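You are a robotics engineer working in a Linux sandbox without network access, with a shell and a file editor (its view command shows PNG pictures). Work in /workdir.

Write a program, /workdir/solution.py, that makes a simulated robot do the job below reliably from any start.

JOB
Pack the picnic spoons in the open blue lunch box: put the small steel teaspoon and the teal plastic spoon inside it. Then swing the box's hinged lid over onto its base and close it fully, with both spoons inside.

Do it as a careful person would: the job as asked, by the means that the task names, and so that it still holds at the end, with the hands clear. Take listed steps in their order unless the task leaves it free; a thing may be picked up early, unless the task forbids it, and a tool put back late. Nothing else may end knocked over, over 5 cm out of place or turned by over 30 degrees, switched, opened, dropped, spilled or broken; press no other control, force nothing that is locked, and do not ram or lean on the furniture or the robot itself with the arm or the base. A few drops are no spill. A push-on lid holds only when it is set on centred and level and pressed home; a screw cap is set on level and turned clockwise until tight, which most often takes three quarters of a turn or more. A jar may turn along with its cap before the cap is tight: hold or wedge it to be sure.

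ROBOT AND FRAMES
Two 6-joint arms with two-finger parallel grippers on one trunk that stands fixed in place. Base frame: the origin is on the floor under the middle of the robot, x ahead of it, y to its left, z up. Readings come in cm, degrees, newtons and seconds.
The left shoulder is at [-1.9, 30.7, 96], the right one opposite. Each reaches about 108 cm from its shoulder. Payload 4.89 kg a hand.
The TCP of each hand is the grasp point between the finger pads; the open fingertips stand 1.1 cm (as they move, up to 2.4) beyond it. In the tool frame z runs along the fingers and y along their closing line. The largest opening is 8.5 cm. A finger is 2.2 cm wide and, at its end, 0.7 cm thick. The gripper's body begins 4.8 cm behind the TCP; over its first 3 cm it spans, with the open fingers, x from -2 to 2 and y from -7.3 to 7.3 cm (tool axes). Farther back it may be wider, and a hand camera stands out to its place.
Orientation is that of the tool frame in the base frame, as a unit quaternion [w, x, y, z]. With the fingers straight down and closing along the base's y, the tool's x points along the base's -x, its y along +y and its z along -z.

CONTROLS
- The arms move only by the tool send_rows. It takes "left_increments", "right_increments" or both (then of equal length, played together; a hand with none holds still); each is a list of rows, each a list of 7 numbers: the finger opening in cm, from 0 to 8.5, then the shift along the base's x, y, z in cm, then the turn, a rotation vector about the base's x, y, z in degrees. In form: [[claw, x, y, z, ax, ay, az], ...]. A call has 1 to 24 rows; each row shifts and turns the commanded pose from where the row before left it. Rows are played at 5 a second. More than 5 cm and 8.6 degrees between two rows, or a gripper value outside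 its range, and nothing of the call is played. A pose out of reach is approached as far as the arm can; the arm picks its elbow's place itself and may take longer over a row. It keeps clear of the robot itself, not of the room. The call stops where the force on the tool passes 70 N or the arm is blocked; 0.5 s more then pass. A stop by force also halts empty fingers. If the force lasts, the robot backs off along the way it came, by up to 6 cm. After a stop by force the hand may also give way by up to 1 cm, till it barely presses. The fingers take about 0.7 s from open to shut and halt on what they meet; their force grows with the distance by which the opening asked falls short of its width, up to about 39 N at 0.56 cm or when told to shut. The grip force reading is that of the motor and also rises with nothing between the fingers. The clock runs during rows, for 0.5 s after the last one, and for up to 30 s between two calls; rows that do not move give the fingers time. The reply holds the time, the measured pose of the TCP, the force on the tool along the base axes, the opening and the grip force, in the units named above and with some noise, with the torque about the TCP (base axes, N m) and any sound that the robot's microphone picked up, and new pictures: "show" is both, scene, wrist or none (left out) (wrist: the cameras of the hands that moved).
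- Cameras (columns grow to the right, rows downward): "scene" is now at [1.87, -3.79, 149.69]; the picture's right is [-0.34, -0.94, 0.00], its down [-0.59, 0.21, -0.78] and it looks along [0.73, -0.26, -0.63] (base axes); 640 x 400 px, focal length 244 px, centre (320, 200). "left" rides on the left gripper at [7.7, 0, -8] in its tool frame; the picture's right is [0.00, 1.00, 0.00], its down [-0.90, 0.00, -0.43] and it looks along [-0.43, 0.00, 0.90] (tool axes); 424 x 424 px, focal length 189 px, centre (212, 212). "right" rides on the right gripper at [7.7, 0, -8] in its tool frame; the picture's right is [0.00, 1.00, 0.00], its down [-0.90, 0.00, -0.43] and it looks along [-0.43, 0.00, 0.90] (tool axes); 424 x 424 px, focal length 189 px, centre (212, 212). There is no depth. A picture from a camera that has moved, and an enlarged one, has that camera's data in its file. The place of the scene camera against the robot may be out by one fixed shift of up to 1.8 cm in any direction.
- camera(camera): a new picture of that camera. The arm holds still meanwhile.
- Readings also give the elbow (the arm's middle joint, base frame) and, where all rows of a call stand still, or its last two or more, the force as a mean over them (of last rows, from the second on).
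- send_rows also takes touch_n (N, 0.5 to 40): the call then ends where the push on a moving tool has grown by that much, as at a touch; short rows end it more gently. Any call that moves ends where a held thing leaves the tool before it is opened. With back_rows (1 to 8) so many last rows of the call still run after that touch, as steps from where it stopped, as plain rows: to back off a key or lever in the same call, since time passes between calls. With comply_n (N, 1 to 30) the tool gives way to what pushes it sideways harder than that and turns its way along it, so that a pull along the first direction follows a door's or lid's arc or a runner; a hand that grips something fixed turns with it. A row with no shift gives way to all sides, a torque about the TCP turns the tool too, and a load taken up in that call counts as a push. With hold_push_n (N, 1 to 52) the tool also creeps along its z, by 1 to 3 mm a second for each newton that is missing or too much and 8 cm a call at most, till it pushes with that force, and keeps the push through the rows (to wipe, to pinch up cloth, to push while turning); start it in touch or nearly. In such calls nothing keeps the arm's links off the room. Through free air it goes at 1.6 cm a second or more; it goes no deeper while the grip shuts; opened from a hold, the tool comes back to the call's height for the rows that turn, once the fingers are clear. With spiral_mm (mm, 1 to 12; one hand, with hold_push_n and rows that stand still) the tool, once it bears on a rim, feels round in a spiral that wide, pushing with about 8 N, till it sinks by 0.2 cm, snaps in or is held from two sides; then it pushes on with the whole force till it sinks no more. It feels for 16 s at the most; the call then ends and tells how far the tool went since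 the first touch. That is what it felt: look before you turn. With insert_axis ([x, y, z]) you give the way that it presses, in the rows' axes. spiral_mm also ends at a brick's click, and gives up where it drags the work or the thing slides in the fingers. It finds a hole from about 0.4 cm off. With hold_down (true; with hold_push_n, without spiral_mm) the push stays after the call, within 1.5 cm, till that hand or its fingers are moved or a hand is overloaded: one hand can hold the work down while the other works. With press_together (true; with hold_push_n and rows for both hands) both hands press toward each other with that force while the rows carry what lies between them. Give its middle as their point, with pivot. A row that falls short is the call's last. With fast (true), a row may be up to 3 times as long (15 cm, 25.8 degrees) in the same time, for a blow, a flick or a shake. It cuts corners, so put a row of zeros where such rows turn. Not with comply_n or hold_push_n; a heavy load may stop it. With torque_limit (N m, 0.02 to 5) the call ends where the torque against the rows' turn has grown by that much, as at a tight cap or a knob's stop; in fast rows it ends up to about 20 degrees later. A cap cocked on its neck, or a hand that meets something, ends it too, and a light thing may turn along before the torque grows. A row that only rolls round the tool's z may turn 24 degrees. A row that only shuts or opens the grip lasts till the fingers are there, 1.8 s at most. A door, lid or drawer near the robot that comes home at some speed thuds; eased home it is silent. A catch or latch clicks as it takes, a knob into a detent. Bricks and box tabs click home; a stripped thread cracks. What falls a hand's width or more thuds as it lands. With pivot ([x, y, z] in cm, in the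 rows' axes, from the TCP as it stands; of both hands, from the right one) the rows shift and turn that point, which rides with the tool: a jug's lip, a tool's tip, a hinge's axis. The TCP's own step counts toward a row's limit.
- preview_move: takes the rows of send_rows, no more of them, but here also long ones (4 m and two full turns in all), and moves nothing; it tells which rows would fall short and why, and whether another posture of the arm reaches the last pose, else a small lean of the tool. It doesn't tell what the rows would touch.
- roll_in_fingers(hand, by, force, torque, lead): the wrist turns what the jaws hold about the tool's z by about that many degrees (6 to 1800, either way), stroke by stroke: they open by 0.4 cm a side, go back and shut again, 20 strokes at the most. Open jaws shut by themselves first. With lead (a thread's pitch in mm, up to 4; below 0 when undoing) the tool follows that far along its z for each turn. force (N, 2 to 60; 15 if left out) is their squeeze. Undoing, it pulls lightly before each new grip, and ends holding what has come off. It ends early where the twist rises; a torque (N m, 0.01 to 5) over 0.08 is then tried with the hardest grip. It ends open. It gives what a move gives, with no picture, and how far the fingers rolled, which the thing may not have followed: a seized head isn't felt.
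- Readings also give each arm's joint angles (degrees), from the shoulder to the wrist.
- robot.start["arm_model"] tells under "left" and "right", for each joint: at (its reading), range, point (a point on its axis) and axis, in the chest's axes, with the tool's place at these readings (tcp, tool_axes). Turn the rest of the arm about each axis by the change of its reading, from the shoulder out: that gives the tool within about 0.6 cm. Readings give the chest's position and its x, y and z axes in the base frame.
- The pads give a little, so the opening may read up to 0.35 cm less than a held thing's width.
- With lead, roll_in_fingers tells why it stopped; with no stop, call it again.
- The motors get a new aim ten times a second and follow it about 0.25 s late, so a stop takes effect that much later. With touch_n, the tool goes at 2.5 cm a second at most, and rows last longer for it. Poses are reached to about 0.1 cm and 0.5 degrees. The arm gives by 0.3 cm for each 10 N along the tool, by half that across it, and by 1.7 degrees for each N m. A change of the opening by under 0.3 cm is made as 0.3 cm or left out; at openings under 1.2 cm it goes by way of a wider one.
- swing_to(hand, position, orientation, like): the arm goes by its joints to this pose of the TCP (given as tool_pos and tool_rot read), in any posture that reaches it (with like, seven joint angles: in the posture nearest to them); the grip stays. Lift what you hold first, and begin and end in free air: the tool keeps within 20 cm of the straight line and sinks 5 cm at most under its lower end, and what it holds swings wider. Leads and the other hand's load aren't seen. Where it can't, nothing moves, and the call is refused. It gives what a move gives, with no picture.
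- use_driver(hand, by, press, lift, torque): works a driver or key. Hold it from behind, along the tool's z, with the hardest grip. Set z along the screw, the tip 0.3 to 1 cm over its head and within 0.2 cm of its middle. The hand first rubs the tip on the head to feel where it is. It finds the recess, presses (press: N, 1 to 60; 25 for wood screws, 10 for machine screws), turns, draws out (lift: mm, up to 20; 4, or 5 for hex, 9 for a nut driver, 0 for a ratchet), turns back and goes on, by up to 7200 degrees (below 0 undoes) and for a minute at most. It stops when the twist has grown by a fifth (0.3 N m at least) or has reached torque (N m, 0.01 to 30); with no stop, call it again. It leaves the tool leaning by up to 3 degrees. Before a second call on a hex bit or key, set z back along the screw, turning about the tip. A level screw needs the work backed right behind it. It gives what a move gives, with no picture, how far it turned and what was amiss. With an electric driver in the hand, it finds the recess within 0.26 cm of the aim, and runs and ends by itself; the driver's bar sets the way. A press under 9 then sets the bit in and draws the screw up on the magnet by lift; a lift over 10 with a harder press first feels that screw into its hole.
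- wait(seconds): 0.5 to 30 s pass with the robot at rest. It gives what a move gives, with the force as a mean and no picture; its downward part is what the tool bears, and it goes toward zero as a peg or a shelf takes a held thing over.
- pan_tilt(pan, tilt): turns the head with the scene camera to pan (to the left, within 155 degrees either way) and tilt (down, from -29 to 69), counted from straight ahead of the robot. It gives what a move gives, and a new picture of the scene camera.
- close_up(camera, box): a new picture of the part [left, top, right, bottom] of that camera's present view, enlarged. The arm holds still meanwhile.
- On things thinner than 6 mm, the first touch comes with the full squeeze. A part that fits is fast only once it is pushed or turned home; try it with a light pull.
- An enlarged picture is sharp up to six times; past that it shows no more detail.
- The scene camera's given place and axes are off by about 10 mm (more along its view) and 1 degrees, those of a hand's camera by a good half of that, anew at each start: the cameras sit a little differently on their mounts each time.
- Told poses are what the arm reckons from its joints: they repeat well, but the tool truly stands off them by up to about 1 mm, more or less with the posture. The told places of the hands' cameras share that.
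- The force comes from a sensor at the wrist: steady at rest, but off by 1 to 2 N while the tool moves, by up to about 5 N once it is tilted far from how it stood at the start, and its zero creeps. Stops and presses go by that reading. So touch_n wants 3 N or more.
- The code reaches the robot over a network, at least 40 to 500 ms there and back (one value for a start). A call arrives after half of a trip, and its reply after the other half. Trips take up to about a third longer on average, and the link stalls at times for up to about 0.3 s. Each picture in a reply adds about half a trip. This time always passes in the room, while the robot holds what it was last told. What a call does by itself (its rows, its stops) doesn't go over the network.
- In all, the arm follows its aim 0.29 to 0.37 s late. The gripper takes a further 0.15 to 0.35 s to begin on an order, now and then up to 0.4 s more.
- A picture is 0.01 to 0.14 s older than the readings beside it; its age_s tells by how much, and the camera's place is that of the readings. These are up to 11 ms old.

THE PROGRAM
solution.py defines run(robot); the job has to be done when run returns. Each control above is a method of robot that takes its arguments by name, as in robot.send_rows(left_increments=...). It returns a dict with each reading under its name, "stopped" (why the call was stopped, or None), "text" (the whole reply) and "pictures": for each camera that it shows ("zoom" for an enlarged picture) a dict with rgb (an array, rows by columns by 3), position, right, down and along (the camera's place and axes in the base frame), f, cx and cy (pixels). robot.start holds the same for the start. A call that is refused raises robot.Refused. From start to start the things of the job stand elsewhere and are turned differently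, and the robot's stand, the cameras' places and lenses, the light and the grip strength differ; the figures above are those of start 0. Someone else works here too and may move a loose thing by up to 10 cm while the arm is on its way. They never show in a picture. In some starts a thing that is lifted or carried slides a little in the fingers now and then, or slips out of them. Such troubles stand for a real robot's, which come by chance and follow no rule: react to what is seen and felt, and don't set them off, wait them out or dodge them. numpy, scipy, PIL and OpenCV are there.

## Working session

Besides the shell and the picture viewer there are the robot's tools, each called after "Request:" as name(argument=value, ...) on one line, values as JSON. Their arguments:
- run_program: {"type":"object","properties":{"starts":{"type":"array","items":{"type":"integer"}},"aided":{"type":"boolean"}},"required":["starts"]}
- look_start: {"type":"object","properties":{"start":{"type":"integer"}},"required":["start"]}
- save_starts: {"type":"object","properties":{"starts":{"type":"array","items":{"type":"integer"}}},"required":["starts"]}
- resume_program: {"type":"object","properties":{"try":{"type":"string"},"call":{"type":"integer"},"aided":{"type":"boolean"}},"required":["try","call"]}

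Start 0 reads:
time_s: 0.0
left_tool_pos: [38.7, 2.67, 120.23]
left_tool_rot: [0.0, 0.0, 1.0, -0.001]
left_force: [0.0, 0.0, 0.0]
left_ft_torque: [0.0, 0.0, 0.0]
left_finger_gap: 8.5
left_finger_force: 0.1
left_joint angles: [35.1, 0.8, 0.0, 80.5, 81.3, 90.0, 35.0]
left_elbow: [6.1, 41.11, 138.51]
right_tool_pos: [45.86, -32.14, 125.52]
right_tool_rot: [0.001, -0.001, 1.0, 0.0]
right_force: [0.0, 0.0, 0.0]
right_ft_torque: [0.0, 0.0, 0.0]
right_finger_gap: 8.5
right_finger_force: 0.1
right_joint angles: [-5.1, -11.6, 0.0, 83.7, 72.2, 90.0, -5.2]
right_elbow: [-2.4, -40.49, 137.61]
chest position: [0.02, 0.0, 96.0]
chest axes: [[1.0, 0.0003, 0.0], [-0.0003, 1.0, 0.0], [0.0, 0.0, 1.0]]
head pan, tilt: [-19.9, 39.0]
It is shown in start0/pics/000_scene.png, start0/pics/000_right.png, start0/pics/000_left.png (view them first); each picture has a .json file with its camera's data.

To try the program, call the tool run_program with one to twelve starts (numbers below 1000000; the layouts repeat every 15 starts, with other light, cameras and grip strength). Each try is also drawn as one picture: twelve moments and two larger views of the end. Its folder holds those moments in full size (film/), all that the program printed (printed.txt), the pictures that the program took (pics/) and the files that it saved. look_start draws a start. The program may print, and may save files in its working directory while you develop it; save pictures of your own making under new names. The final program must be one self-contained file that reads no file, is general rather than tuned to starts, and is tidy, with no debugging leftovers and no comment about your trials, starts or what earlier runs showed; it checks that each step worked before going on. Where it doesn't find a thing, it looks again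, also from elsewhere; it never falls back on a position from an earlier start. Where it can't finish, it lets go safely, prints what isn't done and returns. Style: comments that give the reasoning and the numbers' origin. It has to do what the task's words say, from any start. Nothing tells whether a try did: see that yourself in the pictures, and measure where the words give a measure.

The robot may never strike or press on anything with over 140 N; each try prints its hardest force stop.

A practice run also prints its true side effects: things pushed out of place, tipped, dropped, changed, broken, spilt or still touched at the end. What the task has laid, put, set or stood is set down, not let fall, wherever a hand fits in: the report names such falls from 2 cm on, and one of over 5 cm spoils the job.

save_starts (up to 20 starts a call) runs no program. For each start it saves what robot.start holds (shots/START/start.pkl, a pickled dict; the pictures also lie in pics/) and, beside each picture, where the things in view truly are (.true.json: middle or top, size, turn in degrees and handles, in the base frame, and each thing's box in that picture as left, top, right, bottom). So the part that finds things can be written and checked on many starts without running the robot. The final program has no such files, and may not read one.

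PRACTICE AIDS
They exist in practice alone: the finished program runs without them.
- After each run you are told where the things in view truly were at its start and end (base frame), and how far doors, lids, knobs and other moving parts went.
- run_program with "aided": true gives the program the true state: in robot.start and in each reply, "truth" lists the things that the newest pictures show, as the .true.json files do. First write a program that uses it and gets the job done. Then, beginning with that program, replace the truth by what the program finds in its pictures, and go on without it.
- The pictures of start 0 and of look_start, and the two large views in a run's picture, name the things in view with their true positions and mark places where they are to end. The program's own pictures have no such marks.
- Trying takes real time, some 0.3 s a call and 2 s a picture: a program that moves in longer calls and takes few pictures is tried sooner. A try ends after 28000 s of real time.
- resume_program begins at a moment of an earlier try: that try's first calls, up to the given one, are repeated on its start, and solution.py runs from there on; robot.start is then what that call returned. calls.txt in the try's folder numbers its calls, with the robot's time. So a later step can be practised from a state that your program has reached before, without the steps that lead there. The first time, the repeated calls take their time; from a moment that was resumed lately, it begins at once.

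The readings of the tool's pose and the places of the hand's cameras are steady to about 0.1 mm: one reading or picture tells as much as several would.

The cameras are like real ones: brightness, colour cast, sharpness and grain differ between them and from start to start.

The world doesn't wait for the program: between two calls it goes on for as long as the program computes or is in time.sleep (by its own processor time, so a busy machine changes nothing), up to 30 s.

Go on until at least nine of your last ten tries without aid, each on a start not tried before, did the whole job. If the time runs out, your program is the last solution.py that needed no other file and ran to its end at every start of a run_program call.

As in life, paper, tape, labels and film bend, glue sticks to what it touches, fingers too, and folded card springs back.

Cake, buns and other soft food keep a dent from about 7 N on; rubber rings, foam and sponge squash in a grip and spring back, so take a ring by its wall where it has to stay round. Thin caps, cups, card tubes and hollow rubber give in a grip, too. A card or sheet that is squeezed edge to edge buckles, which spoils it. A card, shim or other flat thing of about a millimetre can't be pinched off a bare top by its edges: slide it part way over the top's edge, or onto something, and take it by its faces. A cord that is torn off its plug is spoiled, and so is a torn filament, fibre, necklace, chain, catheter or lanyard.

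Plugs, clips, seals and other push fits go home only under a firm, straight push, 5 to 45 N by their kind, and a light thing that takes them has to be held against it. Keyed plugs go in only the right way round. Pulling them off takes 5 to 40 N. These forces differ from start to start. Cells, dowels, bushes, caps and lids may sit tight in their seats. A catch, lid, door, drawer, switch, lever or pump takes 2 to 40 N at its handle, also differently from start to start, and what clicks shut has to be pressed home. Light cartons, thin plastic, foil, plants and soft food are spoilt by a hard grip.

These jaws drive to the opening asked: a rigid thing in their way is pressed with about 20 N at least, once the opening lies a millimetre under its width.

```bash
cd /workdir; ls -laR . | head -50; cat start0/pics/*.json; nproc; python3 -c "import cv2, scipy, numpy; print(cv2.__version__, scipy.__version__, numpy.__version__)"; python3 --version
```

```text
.:
total 16
drwxr-xr-x  4 agent agent 4096 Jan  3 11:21 .
drwxr-xr-x 22 root  root  4096 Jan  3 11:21 ..
drwxr-xr-x  2 agent agent 4096 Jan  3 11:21 pics
drwxr-xr-x  3 agent agent 4096 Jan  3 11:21 start0

./pics:
total 8
drwxr-xr-x 2 agent agent 4096 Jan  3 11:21 .
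drwxr-xr-x 4 agent agent 4096 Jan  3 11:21 ..

./start0:
total 12
drwxr-xr-x 3 agent agent 4096 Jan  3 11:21 .
drwxr-xr-x 4 agent agent 4096 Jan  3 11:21 ..
drwxr-xr-x 2 agent agent 4096 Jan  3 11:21 pics

./start0/pics:
total 840
drwxr-xr-x 2 agent agent   4096 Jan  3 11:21 .
drwxr-xr-x 3 agent agent   4096 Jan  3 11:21 ..
-rw-r--r-- 1 agent agent    193 Jan  1  1970 000_left.json
-rw-r--r-- 1 agent agent 236088 Jan  1  1970 000_left.png
-rw-r--r-- 1 agent agent    195 Jan  1  1970 000_right.json
-rw-r--r-- 1 agent agent 224693 Jan  1  1970 000_right.png
-rw-r--r-- 1 agent agent    195 Jan  1  1970 000_scene.json
-rw-r--r-- 1 agent agent 376615 Jan  1  1970 000_scene.png
{"position": [30.94, 2.6, 128.24], "right": [-0.0003, 1.0, -0.0023], "down": [0.9022, 0.0012, 0.4314], "along": [0.4314, -0.0021, -0.9022], "f": 189.3, "cx": 212.0, "cy": 212.0, "age_s": 0.028}{"position": [38.09, -32.19, 133.43], "right": [-0.0015, 1.0, -0.0019], "down": [0.9014, 0.0021, 0.4331], "along": [0.4331, -0.001, -0.9014], "f": 189.3, "cx": 212.0, "cy": 212.0, "age_s": 0.029}{"position": [1.87, -3.79, 149.69], "right": [-0.3397, -0.9405, 0.0], "down": [-0.5923, 0.214, -0.7768], "along": [0.7306, -0.2639, -0.6298], "f": 244.5, "cx": 320.0, "cy": 200.0, "age_s": 0.023}2
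4.12.0 1.16.1 2.3.5
Python 3.13.15
```

View /workdir/start0/pics/000_scene.png

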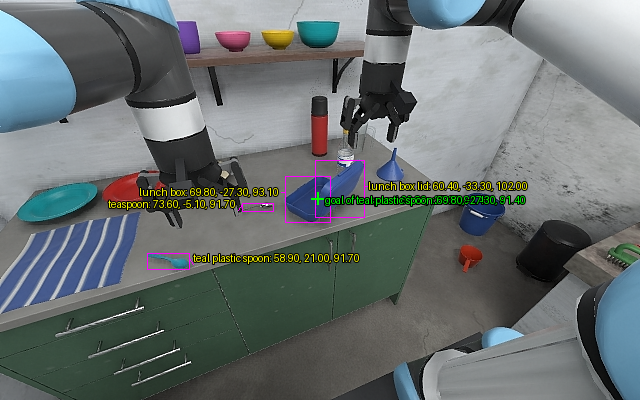

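View /workdir/start0/pics/000_right.png

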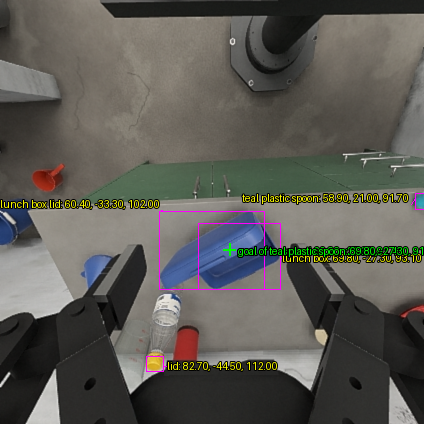

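View /workdir/start0/pics/000_left.png

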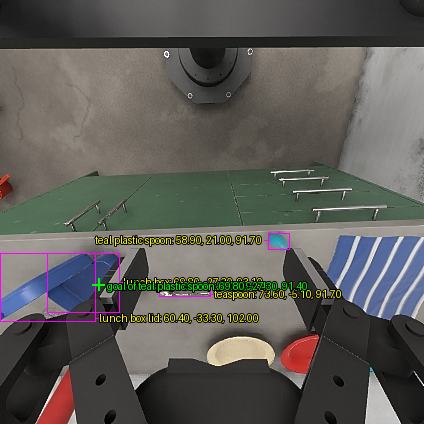

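Request:
save_starts(starts=[0,1,2,3,4,5,6,7,8,9,10,11,12,13,14])

```text
shots/0: start.pkl, pics/000_scene.true.json, pics/000_right.true.json, pics/000_left.true.json
shots/1: start.pkl, pics/000_scene.true.json, pics/000_right.true.json, pics/000_left.true.json
shots/2: start.pkl, pics/000_scene.true.json, pics/000_right.true.json, pics/000_left.true.json
shots/3: start.pkl, pics/000_scene.true.json, pics/000_right.true.json, pics/000_left.true.json
shots/4: start.pkl, pics/000_scene.true.json, pics/000_right.true.json, pics/000_left.true.json
shots/5: start.pkl, pics/000_scene.true.json, pics/000_right.true.json, pics/000_left.true.json
shots/6: start.pkl, pics/000_scene.true.json, pics/000_right.true.json, pics/000_left.true.json
shots/7: start.pkl, pics/000_scene.true.json, pics/000_right.true.json, pics/000_left.true.json
shots/8: start.pkl, pics/000_scene.true.json, pics/000_right.true.json, pics/000_left.true.json
shots/9: start.pkl, pics/000_scene.true.json, pics/000_right.true.json, pics/000_left.true.json
shots/10: start.pkl, pics/000_scene.true.json, pics/000_right.true.json, pics/000_left.true.json
shots/11: start.pkl, pics/000_scene.true.json, pics/000_right.true.json, pics/000_left.true.json
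shots/12: start.pkl, pics/000_scene.true.json, pics/000_right.true.json, pics/000_left.true.json
shots/13: start.pkl, pics/000_scene.true.json, pics/000_right.true.json, pics/000_left.true.json
shots/14: start.pkl, pics/000_scene.true.json, pics/000_right.true.json, pics/000_left.true.json
```

```bash
cd /workdir; ls shots/0 shots/0/pics; cat shots/0/pics/000_scene.true.json; echo; python3 -c "
import pickle
s=pickle.load(open('shots/0/start.pkl','rb'))
for k,v in s.items():
    if k!='pictures': print(k, v)
print({k:{a:(b.shape if hasattr(b,'shape') else b) for a,b in v.items()} for k,v in s['pictures'].items()})
"
```

```text
shots/0:
pics
start.pkl

shots/0/pics:
000_left.json
000_left.png
000_left.true.json
000_right.json
000_right.png
000_right.true.json
000_scene.json
000_scene.png
000_scene.true.json
{"time_s": 0.0, "things": [{"name": "teaspoon", "centre": [73.6, -5.1, 91.7], "size": [14.0, 2.9, 1.4], "yaw": -99.0, "tilt": 0, "foot_top_z": [91.0, 92.4], "handles": [[73.9, -3.2, 91.7]], "box": [242, 203, 273, 211]}, {"name": "lunch box", "top": [69.8, -27.3, 91.4], "size": [18.2, 11.0], "yaw": 123.0}, {"name": "teal plastic spoon", "centre": [58.9, 21.0, 91.7], "size": [14.4, 3.1, 1.3], "yaw": -127.0, "tilt": 0, "foot_top_z": [91.0, 92.3], "box": [147, 253, 189, 269]}, {"name": "lunch box lid", "centre": [60.4, -33.3, 102.0], "handles": [[60.2, -33.5, 109.1]], "moves": "turns", "axis": [0.54, -0.84, 0.0], "pivot": [63.9, -31.1, 95.4], "now": 105.0, "shut_open": [0.0, 105.0], "box": [315, 160, 364, 217]}, {"name": "lid", "centre": [82.7, -44.5, 112.0], "size": [3.2, 3.2, 1.3], "yaw": -177.0, "tilt": 0, "foot_top_z": [111.3, 112.6]}, {"name": "lunch box", "centre": [69.8, -27.3, 93.1], "size": [21.0, 13.8, 4.3], "yaw": 123.0, "tilt": 0, "foot_top_z": [91.0, 95.3],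 "box": [285, 176, 330, 222]}]}
stopped None
text time_s: 0.0
left_tool_pos: [38.7, 2.67, 120.23]
left_tool_rot: [0.0, 0.0, 1.0, -0.001]
left_force: [0.0, 0.0, 0.0]
left_ft_torque: [0.0, 0.0, 0.0]
left_finger_gap: 8.5
left_finger_force: 0.1
left_joint angles: [35.1, 0.8, 0.0, 80.5, 81.3, 90.0, 35.0]
left_elbow: [6.1, 41.11, 138.51]
right_tool_pos: [45.86, -32.14, 125.52]
right_tool_rot: [0.001, -0.001, 1.0, 0.0]
right_force: [0.0, 0.0, 0.0]
right_ft_torque: [0.0, 0.0, 0.0]
right_finger_gap: 8.5
right_finger_force: 0.1
right_joint angles: [-5.1, -11.6, 0.0, 83.7, 72.2, 90.0, -5.2]
right_elbow: [-2.4, -40.49, 137.61]
chest position: [0.02, 0.0, 96.0]
chest axes: [[1.0, 0.0003, 0.0], [-0.0003, 1.0, 0.0], [0.0, 0.0, 1.0]]
head pan, tilt: [-19.9, 39.0]
time_s 0.0
left_tool_pos [38.7, 2.67, 120.23]
left_tool_rot [0.0, 0.0, 1.0, -0.001]
left_force [0.0, 0.0, 0.0]
left_ft_torque [0.0, 0.0, 0.0]
left_finger_gap 8.5
left_finger_force 0.1
left_joint angles [35.1, 0.8, 0.0, 80.5, 81.3, 90.0, 35.0]
left_elbow [6.1, 41.11, 138.51]
right_tool_pos [45.86, -32.14, 125.52]
right_tool_rot [0.001, -0.001, 1.0, 0.0]
right_force [0.0, 0.0, 0.0]
right_ft_torque [0.0, 0.0, 0.0]
right_finger_gap 8.5
right_finger_force 0.1
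right_joint angles [-5.1, -11.6, 0.0, 83.7, 72.2, 90.0, -5.2]
right_elbow [-2.4, -40.49, 137.61]
chest position [0.02, 0.0, 96.0]
chest axes [[1.0, 0.0003, 0.0], [-0.0003, 1.0, 0.0], [0.0, 0.0, 1.0]]
head pan, tilt [-19.9, 39.0]
arm_model {'left': {'at': [35.06, 0.8, 0.0, 80.49, 81.34, 89.95, 35.04], 'range': [[-170.0, 170.0], [-95.0, 112.0], [0.0, 0.0], [2.0, 164.0], [-66.0, 273.0], [-170.0, 170.0], [-175.0, 175.0]], 'point': [[6.0, 42.0, 0.0], [-1.93, 30.7, 0.0], [-1.93, 30.7, 0.0], [6.08, 41.09, 42.5], [37.8, 18.83, 48.43], [30.5, 8.43, 48.43], [38.69, 2.68, 38.44]], 'axis': [[0.0, 0.0, -1.0], [0.5744, 0.8186, 0.0], [0.0, 0.0, 0.0], [0.5744, 0.8186, 0.0], [-0.5744, -0.8186, 0.0], [0.8186, -0.5744, 0.0009], [-0.0003, 0.0012, 1.0]], 'slides': [False, False, False, False, False, False, False], 'tcp': [38.7, 2.66, 24.24], 'tool_axes': [[-1.0, 0.0004, -0.0003], [0.0004, 1.0, -0.0012], [0.0003, -0.0012, -1.0]]}, 'right': {'at': [-5.15, -11.6, 0.0, 83.68, 72.21, 90.04, -5.22], 'range': [[-170.0, 170.0], [-95.0, 112.0], [0.0, 0.0], [2.0, 164.0], [-66.0, 273.0], [-170.0, 170.0], [-175.0, 175.0]], 'point': [[6.0, -42.0, 0.0], [7.24, -28.26, 0.0], [7.24, -28.26, 0.0], [-2.45, -40.54, 41.63], [34.7, -43.88, 53.69], [35.84, -31.24, 53.69], [45.82, -32.14, 43.71]], 'axis': [[0.0, 0.0, 1.0], [0.0897, 0.996, 0.0], [0.0, 0.0, 0.0], [0.0897, 0.996, 0.0], [-0.0897, -0.996, 0.0], [-0.996, 0.0897, -0.0022], [0.0021, -0.0009, -1.0]], 'slides': [False, False, False, False, False, False, False], 'tcp': [45.85, -32.15, 29.51], 'tool_axes': [[-1.0, -0.0012, -0.0021], [-0.0012, 1.0, -0.0009], [0.0021, -0.0009, -1.0]]}}
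{'scene': {'position': (3,), 'right': (3,), 'down': (3,), 'along': (3,), 'f': 244.5, 'cx': 320.0, 'cy': 200.0, 'age_s': 0.023, 'rgb': (400, 640, 3)}, 'right': {'position': (3,), 'right': (3,), 'down': (3,), 'along': (3,), 'f': 189.3, 'cx': 212.0, 'cy': 212.0, 'age_s': 0.029, 'rgb': (424, 424, 3)}, 'left': {'position': (3,), 'right': (3,), 'down': (3,), 'along': (3,), 'f': 189.3, 'cx': 212.0, 'cy': 212.0, 'age_s': 0.028, 'rgb': (424, 424, 3)}}
```

```bash
cd /workdir; mkdir -p v; python3 -c "
from PIL import Image
for j,rg in enumerate([range(0,6),range(6,12),range(12,15)]):
    im=Image.new('RGB',(1280,1200))
    for n,i in enumerate(rg):
        im.paste(Image.open(f'shots/{i}/pics/000_scene.png'),((n%2)*640,(n//2)*400))
    im.save(f'v/m{j}.png')
"
```

```text
(no output)
```

View /workdir/v/m0.png

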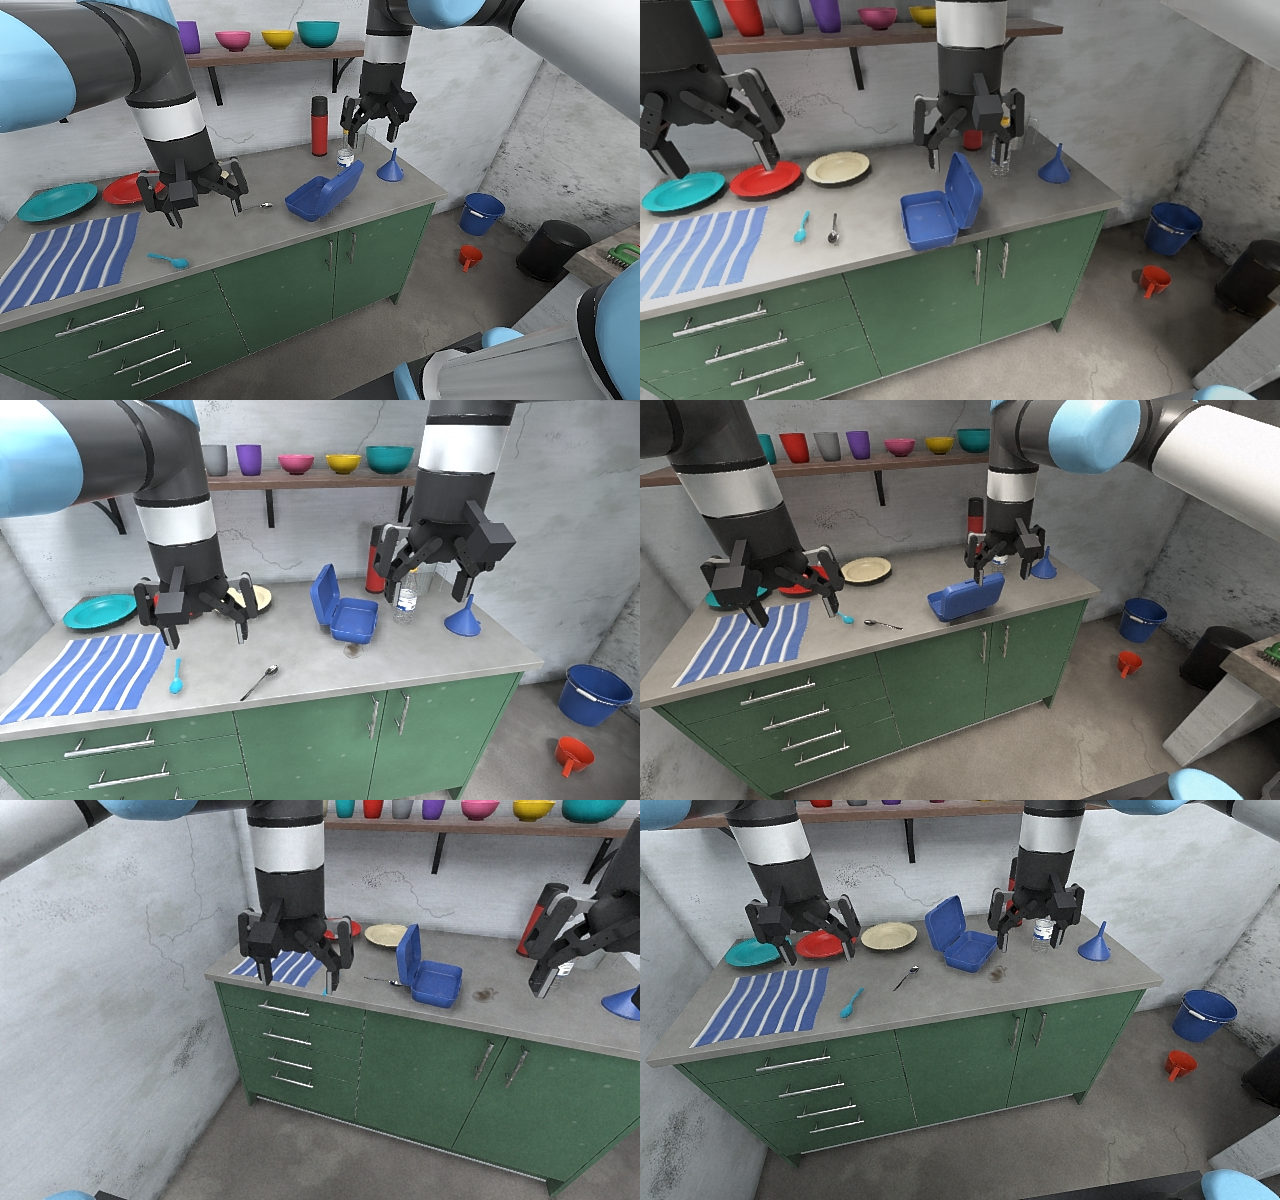

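View /workdir/v/m1.png

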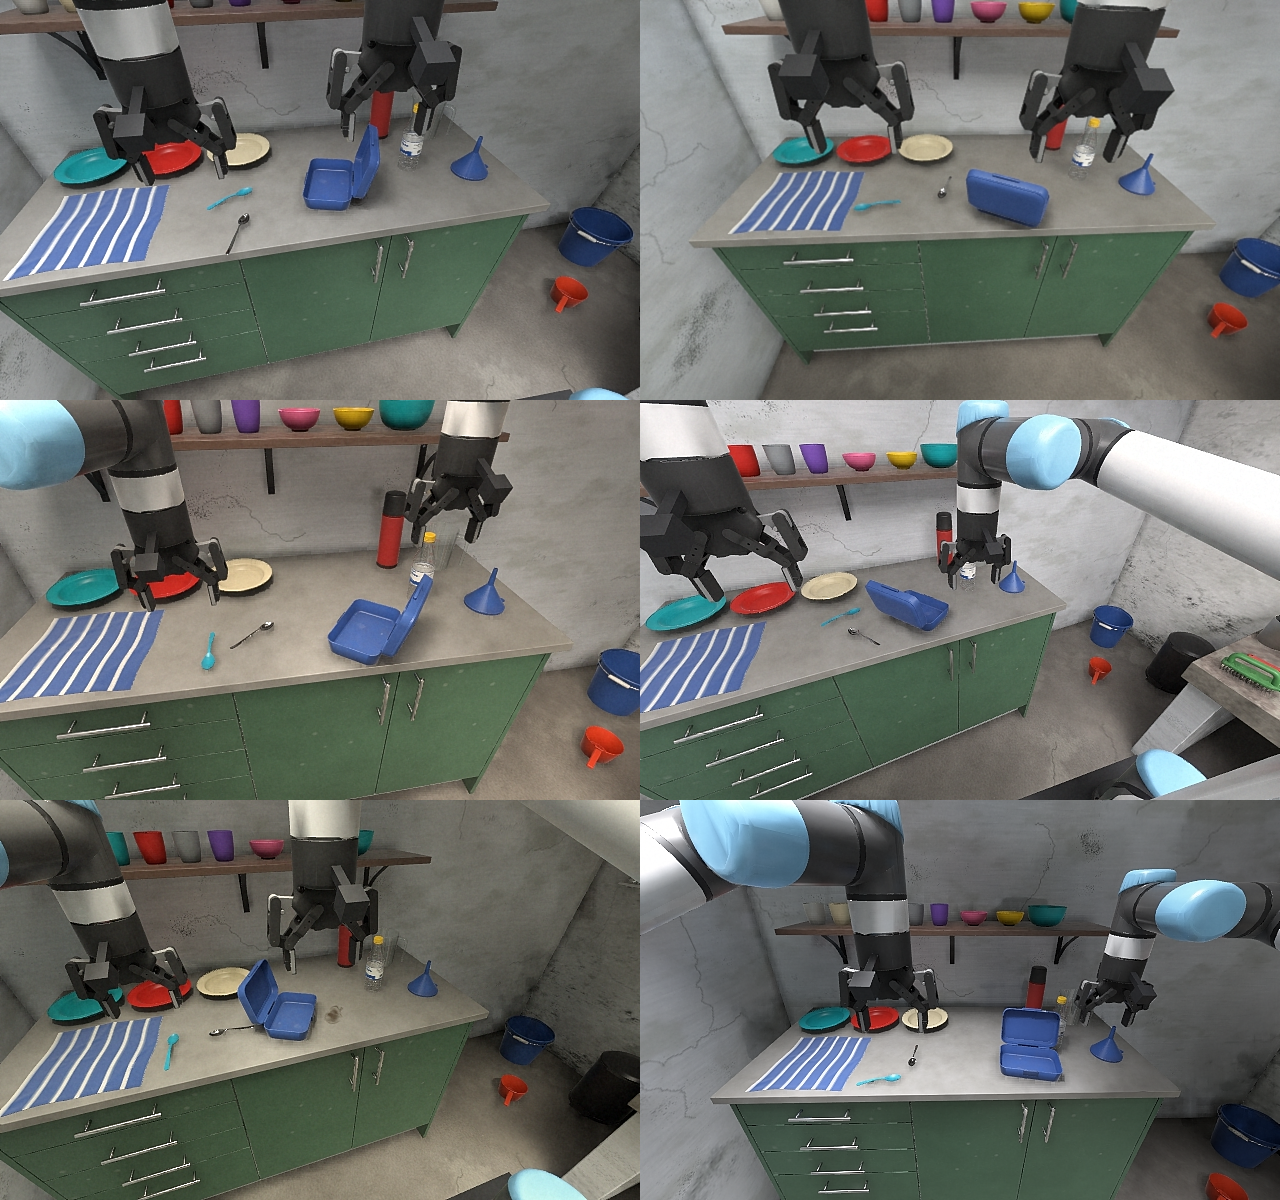

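View /workdir/v/m2.png

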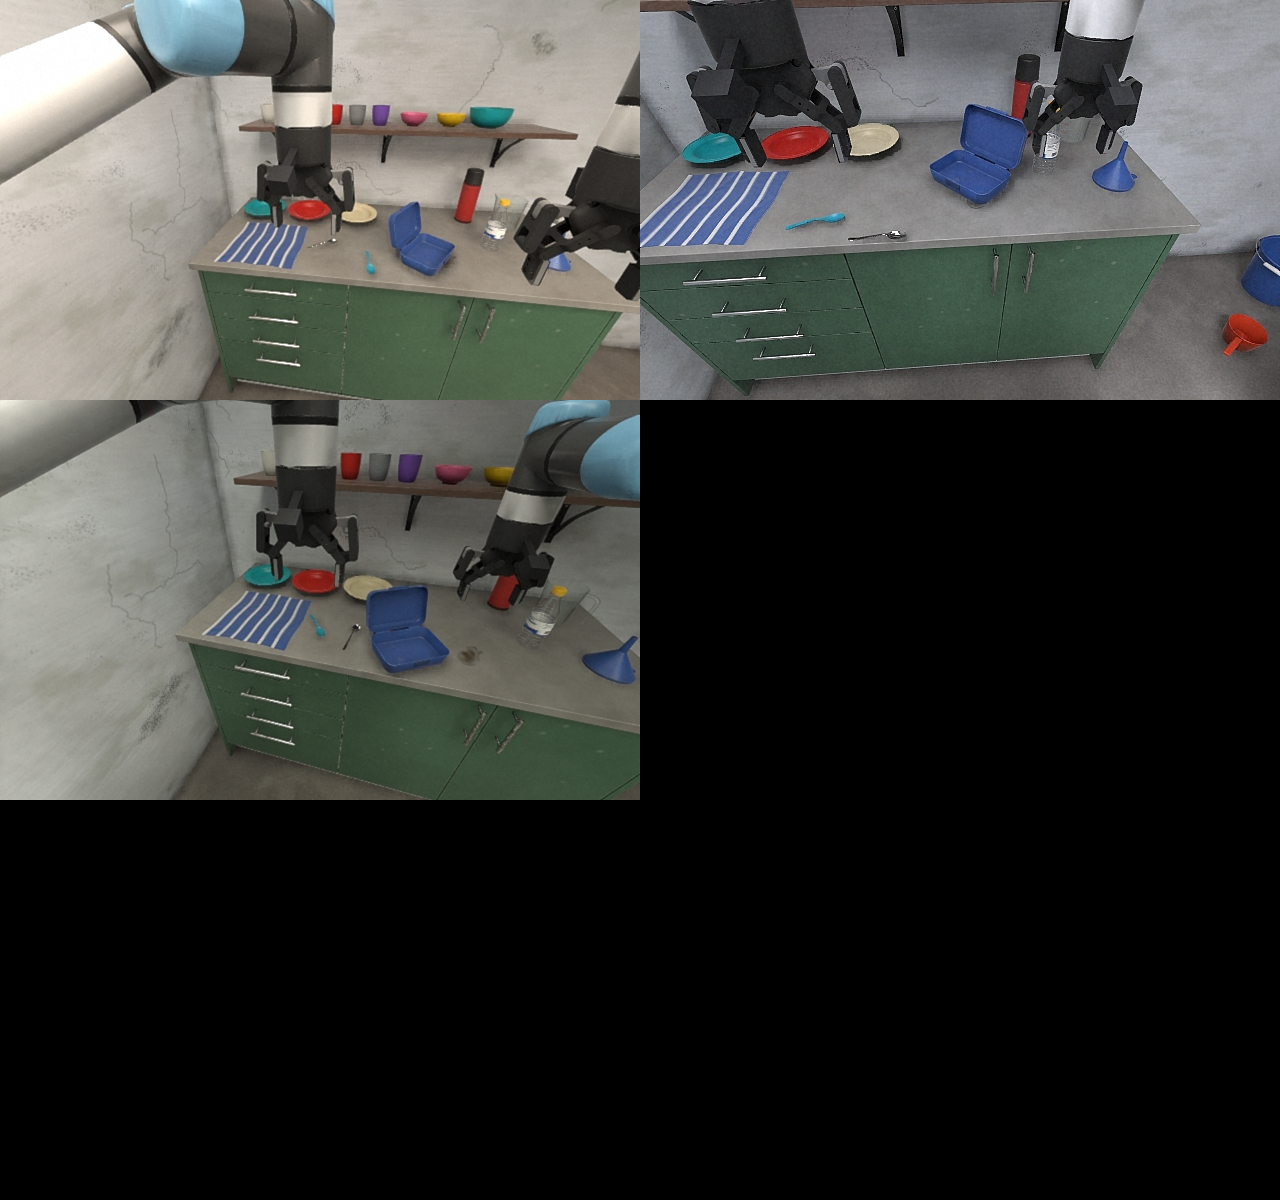

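```bash
cd /workdir; python3 -c "
import json,pickle
for i in range(15):
    s=pickle.load(open(f'shots/{i}/start.pkl','rb'))
    print(i,s['left_tool_pos'],s['right_tool_pos'],s['chest position'],s['head pan, tilt'],s['pictures']['scene']['position'],s['pictures']['scene']['f'],s['pictures']['left']['f'])
    seen=set()
    for c in ['scene','left','right']:
      for t in json.load(open(f'shots/{i}/pics/000_{c}.true.json'))['things']:
        t.pop('box',None)
        k=json.dumps(t)
        if k in seen: continue
        seen.add(k)
        if 'top' in t: continue
        print('    ',t['name'],{a:b for a,b in t.items() if a not in('name','tilt','moves')})
"
```

```text
0 [38.7, 2.67, 120.23] [45.86, -32.14, 125.52] [0.02, 0.0, 96.0] [-19.9, 39.0] [  1.87  -3.79 149.69] 244.5 189.3
     teaspoon {'centre': [73.6, -5.1, 91.7], 'size': [14.0, 2.9, 1.4], 'yaw': -99.0, 'foot_top_z': [91.0, 92.4], 'handles': [[73.9, -3.2, 91.7]]}
     teal plastic spoon {'centre': [58.9, 21.0, 91.7], 'size': [14.4, 3.1, 1.3], 'yaw': -127.0, 'foot_top_z': [91.0, 92.3]}
     lunch box lid {'centre': [60.4, -33.3, 102.0], 'handles': [[60.2, -33.5, 109.1]], 'axis': [0.54, -0.84, 0.0], 'pivot': [63.9, -31.1, 95.4], 'now': 105.0, 'shut_open': [0.0, 105.0]}
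     lid {'centre': [82.7, -44.5, 112.0], 'size': [3.2, 3.2, 1.3], 'yaw': -177.0, 'foot_top_z': [111.3, 112.6]}
     lunch box {'centre': [69.8, -27.3, 93.1], 'size': [21.0, 13.8, 4.3], 'yaw': 123.0, 'foot_top_z': [91.0, 95.3]}
1 [34.33, 18.1, 132.64] [37.38, -10.32, 128.17] [0.02, 0.01, 96.01] [-11.3, 36.7] [  2.54  -2.23 150.15] 292.9 189.3
     teaspoon {'centre': [69.4, 21.5, 91.7], 'size': [14.0, 2.9, 1.4], 'yaw': -175.0, 'foot_top_z': [91.0, 92.4], 'handles': [[71.3, 21.7, 91.7]]}
     teal plastic spoon {'centre': [72.2, 30.4, 91.7], 'size': [14.4, 3.1, 1.3], 'yaw': -179.0, 'foot_top_z': [91.0, 92.3]}
     lunch box lid {'centre': [66.7, -16.4, 102.0], 'handles': [[66.7, -16.6, 109.1]], 'axis': [1.0, 0.07, 0.0], 'pivot': [66.4, -12.3, 95.4], 'now': 105.0, 'shut_open': [0.0, 105.0]}
2 [37.51, 10.0, 123.1] [33.49, -19.59, 130.33] [0.0, -0.01, 96.01] [-7.0, 31.0] [  3.15  -1.44 151.3 ] 289.2 189.3
     teaspoon {'centre': [58.4, 6.5, 91.7], 'size': [14.0, 2.9, 1.4], 'yaw': -42.0, 'foot_top_z': [91.0, 92.4], 'handles': [[56.9, 7.8, 91.7]]}
     teal plastic spoon {'centre': [64.2, 28.6, 91.7], 'size': [14.4, 3.1, 1.3], 'yaw': -168.0, 'foot_top_z': [91.0, 92.3]}
     lunch box lid {'centre': [85.3, -14.2, 102.0], 'handles': [[85.3, -14.0, 109.1]], 'axis': [-0.92, 0.39, 0.0], 'pivot': [83.7, -17.9, 95.4], 'now': 105.0, 'shut_open': [0.0, 105.0]}
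3 [36.07, 14.22, 126.86] [42.98, -19.89, 123.81] [-0.0, -0.01, 96.01] [-14.3, 35.8] [  2.49  -2.82 150.32] 261.2 189.3
     teaspoon {'centre': [72.7, 8.2, 91.7], 'size': [14.0, 2.9, 1.4], 'yaw': 64.0, 'foot_top_z': [91.0, 92.4], 'handles': [[71.9, 6.5, 91.7]]}
     teal plastic spoon {'centre': [81.9, 22.9, 91.7], 'size': [14.4, 3.1, 1.3], 'yaw': -140.0, 'foot_top_z': [91.0, 92.3]}
     lunch box lid {'centre': [66.2, -21.5, 102.0], 'handles': [[66.0, -21.6, 109.1]], 'axis': [0.22, -0.98, 0.0], 'pivot': [70.2, -20.6, 95.4], 'now': 105.0, 'shut_open': [0.0, 105.0]}
4 [36.1, 14.32, 126.73] [34.37, -17.97, 131.33] [-0.0, 0.0, 95.99] [14.7, 37.5] [  2.31   2.87 149.99] 298.7 189.3
     teaspoon {'centre': [91.9, 4.1, 91.7], 'size': [14.0, 2.9, 1.4], 'yaw': -105.0, 'foot_top_z': [91.0, 92.4], 'handles': [[92.4, 6.0, 91.7]]}
     teal plastic spoon {'centre': [87.1, 21.3, 91.6], 'size': [14.4, 3.1, 1.3], 'yaw': -6.0, 'foot_top_z': [91.0, 92.3]}
     lunch box lid {'centre': [94.4, -2.3, 102.0], 'handles': [[94.4, -2.1, 109.1]], 'axis': [-0.98, 0.19, 0.0], 'pivot': [93.6, -6.3, 95.4], 'now': 105.0, 'shut_open': [0.0, 105.0]}
5 [44.64, 16.09, 122.85] [43.39, -19.2, 123.02] [-0.03, 0.01, 96.02] [-7.4, 42.5] [  2.07  -1.38 149.02] 278.7 189.3
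     teaspoon {'centre': [78.4, 6.6, 91.7], 'size': [14.0, 2.9, 1.4], 'yaw': -37.0, 'foot_top_z': [91.0, 92.4], 'handles': [[76.9, 7.8, 91.7]]}
     teal plastic spoon {'centre': [69.0, 22.3, 91.7], 'size': [14.4, 3.1, 1.3], 'yaw': 165.0, 'foot_top_z': [91.0, 92.3]}
     lunch box lid {'centre': [96.0, -8.2, 102.0], 'handles': [[96.1, -8.0, 109.1]], 'axis': [-0.82, 0.58, 0.0], 'pivot': [93.6, -11.5, 95.4], 'now': 105.0, 'shut_open': [0.0, 105.0]}
6 [37.41, 10.15, 125.83] [35.41, -15.98, 131.02] [-0.02, 0.01, 96.0] [-8.3, 40.1] [  2.31  -1.59 149.48] 303.0 189.3
     teaspoon {'centre': [59.4, 10.7, 91.7], 'size': [14.0, 2.9, 1.4], 'yaw': -20.0, 'foot_top_z': [91.0, 92.4], 'handles': [[57.6, 11.3, 91.7]]}
     teal plastic spoon {'centre': [74.1, 13.6, 91.7], 'size': [14.4, 3.1, 1.3], 'yaw': -62.0, 'foot_top_z': [91.0, 92.3]}
     lunch box lid {'centre': [71.5, -27.0, 102.0], 'handles': [[71.4, -27.2, 109.1]], 'axis': [0.97, -0.25, 0.0], 'pivot': [72.5, -23.0, 95.4], 'now': 105.0, 'shut_open': [0.0, 105.0]}
7 [37.06, 11.33, 130.67] [35.41, -15.83, 130.31] [0.0, -0.02, 95.99] [-1.2, 37.4] [  2.7   -0.24 150.01] 279.0 189.3
     teaspoon {'centre': [81.8, 1.3, 91.7], 'size': [14.0, 2.9, 1.4], 'yaw': 166.0, 'foot_top_z': [91.0, 92.4], 'handles': [[83.7, 0.8, 91.7]]}
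     teal plastic spoon {'centre': [72.5, 22.3, 91.7], 'size': [14.4, 3.1, 1.3], 'yaw': 107.0, 'foot_top_z': [91.0, 92.3]}
     lunch box lid {'centre': [61.3, -14.0, 102.0], 'handles': [[61.1, -13.9, 109.1]], 'axis': [-0.44, -0.9, 0.0], 'pivot': [64.9, -15.8, 95.4], 'now': 105.0, 'shut_open': [0.0, 105.0]}
8 [46.1, 11.02, 120.19] [46.65, -31.12, 127.05] [-0.02, -0.01, 96.02] [-12.2, 34.4] [  2.71  -2.46 150.62] 322.9 189.3
     teaspoon {'centre': [70.2, 3.4, 91.7], 'size': [14.0, 2.9, 1.4], 'yaw': -56.0, 'foot_top_z': [91.0, 92.4], 'handles': [[69.1, 5.0, 91.7]]}
     teal plastic spoon {'centre': [66.5, 14.1, 91.7], 'size': [14.4, 3.1, 1.3], 'yaw': -180.0, 'foot_top_z': [91.0, 92.3]}
     lunch box lid {'centre': [58.0, -34.9, 102.0], 'handles': [[57.9, -35.1, 109.1]], 'axis': [0.79, -0.62, 0.0], 'pivot': [60.5, -31.7, 95.4], 'now': 105.0, 'shut_open': [0.0, 105.0]}
     lid {'centre': [79.4, -47.6, 112.0], 'size': [3.2, 3.2, 1.3], 'yaw': 179.0, 'foot_top_z': [111.3, 112.6]}
     lunch box {'centre': [64.9, -26.1, 93.1], 'size': [21.0, 13.8, 4.3], 'yaw': 142.0, 'foot_top_z': [91.0, 95.3]}
9 [35.39, 15.92, 131.94] [43.83, -18.1, 122.61] [0.01, 0.01, 96.0] [-15.9, 34.6] [  2.51  -3.16 150.56] 246.8 189.3
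     teaspoon {'centre': [68.1, 11.3, 91.7], 'size': [14.0, 2.9, 1.4], 'yaw': 45.0, 'foot_top_z': [91.0, 92.4], 'handles': [[66.7, 9.9, 91.7]]}
     teal plastic spoon {'centre': [81.6, 19.5, 91.7], 'size': [14.4, 3.1, 1.3], 'yaw': -67.0, 'foot_top_z': [91.0, 92.3]}
     lunch box lid {'centre': [68.2, 0.1, 102.0], 'handles': [[68.0, 0.2, 109.1]], 'axis': [-0.73, -0.68, 0.0], 'pivot': [71.0, -2.9, 95.4], 'now': 105.0, 'shut_open': [0.0, 105.0]}
10 [45.99, 11.68, 122.28] [35.45, -15.89, 131.29] [0.02, 0.01, 95.99] [-18.1, 36.1] [  2.25  -3.54 150.27] 268.1 189.3
     teaspoon {'centre': [73.3, 1.9, 91.7], 'size': [14.0, 2.9, 1.4], 'yaw': 93.0, 'foot_top_z': [91.0, 92.4], 'handles': [[73.4, 0.0, 91.7]]}
     teal plastic spoon {'centre': [69.7, 19.6, 91.7], 'size': [14.4, 3.1, 1.3], 'yaw': -3.0, 'foot_top_z': [91.0, 92.3]}
     lunch box lid {'centre': [77.9, -7.8, 102.0], 'handles': [[78.0, -7.6, 109.1]], 'axis': [-0.9, 0.45, 0.0], 'pivot': [76.0, -11.4, 95.4], 'now': 105.0, 'shut_open': [0.0, 105.0]}
11 [36.64, 12.69, 130.29] [51.2, -30.53, 123.67] [-0.0, -0.01, 96.01] [1.3, 24.8] [  3.62   0.28 152.62] 243.6 189.3
     teaspoon {'centre': [78.2, 20.5, 91.7], 'size': [14.0, 2.9, 1.4], 'yaw': -177.0, 'foot_top_z': [91.0, 92.4], 'handles': [[80.2, 20.6, 91.7]]}
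     teal plastic spoon {'centre': [64.3, 29.6, 91.7], 'size': [14.4, 3.1, 1.3], 'yaw': -76.0, 'foot_top_z': [91.0, 92.3]}
     lunch box lid {'centre': [84.8, -23.8, 102.0], 'handles': [[85.0, -23.8, 109.1]], 'axis': [0.14, 0.99, 0.0], 'pivot': [80.7, -23.2, 95.4], 'now': 105.0, 'shut_open': [0.0, 105.0]}
     lid {'centre': [88.2, -35.7, 112.0], 'size': [3.2, 3.2, 1.3], 'yaw': -177.0, 'foot_top_z': [111.3, 112.6]}
     lunch box {'centre': [73.7, -22.2, 93.1], 'size': [21.0, 13.8, 4.3], 'yaw': -98.0, 'foot_top_z': [91.0, 95.3]}
     water bottle {'centre': [88.2, -35.7, 101.6], 'size': [6.4, 6.4, 21.3], 'yaw': -177.0, 'foot_top_z': [91.0, 112.3]}
12 [36.37, 13.68, 131.72] [32.9, -20.59, 130.9] [0.0, 0.01, 96.01] [15.2, 24.4] [  3.21   3.2  152.69] 246.3 189.3
     teaspoon {'centre': [87.8, 23.4, 91.7], 'size': [14.0, 2.9, 1.4], 'yaw': -58.0, 'foot_top_z': [91.0, 92.4], 'handles': [[86.8, 25.1, 91.7]]}
     teal plastic spoon {'centre': [81.0, 3.5, 91.7], 'size': [14.4, 3.1, 1.3], 'yaw': -169.0, 'foot_top_z': [91.0, 92.3]}
     lunch box lid {'centre': [95.1, -8.1, 102.0], 'handles': [[95.2, -8.0, 109.1]], 'axis': [-0.86, 0.51, 0.0], 'pivot': [93.0, -11.6, 95.4], 'now': 105.0, 'shut_open': [0.0, 105.0]}
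13 [36.01, 14.29, 128.82] [42.79, -20.27, 123.52] [-0.02, 0.01, 96.0] [-4.3, 39.2] [  2.49  -0.84 149.66] 326.5 189.3
     teaspoon {'centre': [58.9, 14.5, 91.7], 'size': [14.0, 2.9, 1.4], 'yaw': -93.0, 'foot_top_z': [91.0, 92.4], 'handles': [[59.0, 16.5, 91.7]]}
     teal plastic spoon {'centre': [65.8, 30.6, 91.7], 'size': [14.4, 3.1, 1.3], 'yaw': -80.0, 'foot_top_z': [91.0, 92.3]}
     lunch box lid {'centre': [86.7, -17.8, 102.0], 'handles': [[86.8, -18.0, 109.1]], 'axis': [0.73, 0.68, 0.0], 'pivot': [83.9, -14.8, 95.4], 'now': 105.0, 'shut_open': [0.0, 105.0]}
     lid {'centre': [82.4, -32.3, 112.0], 'size': [3.2, 3.2, 1.3], 'yaw': 179.0, 'foot_top_z': [111.3, 112.6]}
14 [37.59, 9.69, 130.46] [51.01, -23.22, 122.83] [-0.01, 0.03, 96.0] [11.3, 33.8] [  2.79   2.28 150.72] 251.2 189.3
     teaspoon {'centre': [70.3, 2.6, 91.7], 'size': [14.0, 2.9, 1.4], 'yaw': -16.0, 'foot_top_z': [91.0, 92.4], 'handles': [[68.4, 3.1, 91.7]]}
     teal plastic spoon {'centre': [74.3, 15.5, 91.7], 'size': [14.4, 3.1, 1.3], 'yaw': -150.0, 'foot_top_z': [91.0, 92.3]}
     lunch box lid {'centre': [76.1, -10.6, 102.0], 'handles': [[76.3, -10.5, 109.1]], 'axis': [-0.43, 0.9, 0.0], 'pivot': [72.4, -12.4, 95.4], 'now': 105.0, 'shut_open': [0.0, 105.0]}
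     lunch box {'centre': [66.0, -15.4, 93.1], 'size': [21.0, 13.8, 4.3], 'yaw': -65.0, 'foot_top_z': [91.0, 95.3]}
     lid {'centre': [79.4, -55.9, 112.0], 'size': [3.2, 3.2, 1.3], 'yaw': 177.0, 'foot_top_z': [111.3, 112.6]}
```

```bash
cd /workdir; mkdir -p dev; cat > dev/xlib.py <<'EOF'
import numpy as np, pickle, time
from scipy.spatial.transform import Rotation as Rot
np.set_printoptions(precision=2, suppress=True, linewidth=160)
def U(v):
    v=np.asarray(v,float); return v/np.linalg.norm(v)
def down(yaw, lean=0, toward=0):
    R=Rot.from_euler('z',yaw,degrees=True).as_matrix()@np.diag([-1.,1,-1])
    a=np.radians(toward)
    return Rot.from_rotvec(np.radians(lean)*np.array([np.sin(a),-np.cos(a),0])).as_matrix()@R
class B:
    def __init__(s,robot):
        s.r=robot; s.last=robot.start; s.grip={h:robot.start[h+'_finger_gap'] for h in('left','right')}; s.n=0
    def pose(s,h):
        w,x,y,z=s.last[h+'_tool_rot']
        return np.array(s.last[h+'_tool_pos'],float), Rot.from_quat([x,y,z,w]).as_matrix()
    def send(s,h,rows,**k):
        s.last=s.r.send_rows(**{h+'_increments':[[float(v) for v in r] for r in rows]},**k)
        return s.last
    def rep(s,h,tag=''):
        l=s.last
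        print(tag,'t',l['time_s'],l[h+'_tool_pos'],'F',l[h+'_force'],'gap',l[h+'_finger_gap'],l[h+'_finger_force'],'stop',l['stopped'],[x for x in l['text'].split('\n') if 'sound' in x or 'heard' in x])
    def go(s,h,p,R=None,g=None,step=4.0,rs=8.0,**k):
        p0,R0=s.pose(h)
        if R is None: R=R0
        if g is not None: s.grip[h]=g
        d=np.asarray(p,float)-p0; rv=Rot.from_matrix(R@R0.T).as_rotvec(degrees=True)
        n=int(max(1,np.ceil(np.linalg.norm(d)/step),np.ceil(np.linalg.norm(rv)/rs)))
        rows=[[s.grip[h],*(d/n),*(rv/n)]]*n
        for i in range(0,n,24):
            s.send(h,rows[i:i+24],**k)
            if s.last['stopped']: break
        s.rep(h,'go')
        return s.last
    def keep(s,r,name):
        pickle.dump({k:v for k,v in r.items()},open(f'{name}.pkl','wb')); return r
    def cam(s,c,name):
        return s.keep(s.r.camera(camera=c),name)
    def zoom(s,c,box,name):
        return s.keep(s.r.close_up(camera=c,box=[int(v) for v in box]),name)
def proj(pic,P):
    d=np.asarray(P,float)-pic['position']; z=d@pic['along']
    return np.stack([pic['cx']+pic['f']*(d@pic['right'])/z,pic['cy']+pic['f']*(d@pic['down'])/z],-1)
def truth(r,name,key=None):
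    for t in r['truth'] if isinstance(r['truth'],list) else r['truth']['things']:
        if t['name']==name and (key is None or key in t): return t
EOF
cat > dev/e1.py <<'EOF'
def run(robot):
    import os,sys
    print(os.getcwd(), os.listdir('.'), os.path.exists('/workdir/dev'))
    b=B(robot)
    print(robot.start['truth'])
    r=b.go('left',[55,30,125],down(0))
    print(r['text'])
    b.go('right',[62,-22,122],down(0))
    b.cam('right','a'); 
    r=b.zoom('right',[100,100,324,324],'b'); print(r['text'], {k:(v.shape if k=='rgb' else v) for k,v in r['pictures']['zoom'].items()})
    b.go('right',[74,-24,118],down(-147+0*180))
    b.cam('right','c');
    b.zoom('right',[60,40,364,344],'d')
    b.go('right',[70,-27,118],down(-57))
    b.cam('right','e');
    b.zoom('right',[60,40,364,344],'f')
    b.go('right',[50,-40,125],down(0))
    r=b.cam('scene','g')
    p=proj(r['pictures']['scene'],[66,-30,98])
    b.zoom('scene',[p[0]-55,p[1]-40,p[0]+55,p[1]+40],'h')
    b.go('left',[74,-5,108],down(0))
    b.cam('left','i'); b.zoom('left',[132,110,292,270],'j')
    b.go('left',[59,21,108],down(0))
    b.cam('left','k'); b.zoom('left',[132,110,292,270],'l')
    print(robot.preview_move(left_increments=[[8.5,40,0,0,0,0,0]])['text'])
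EOF
cat dev/xlib.py dev/e1.py > solution.py
```

```text
(no output)
```

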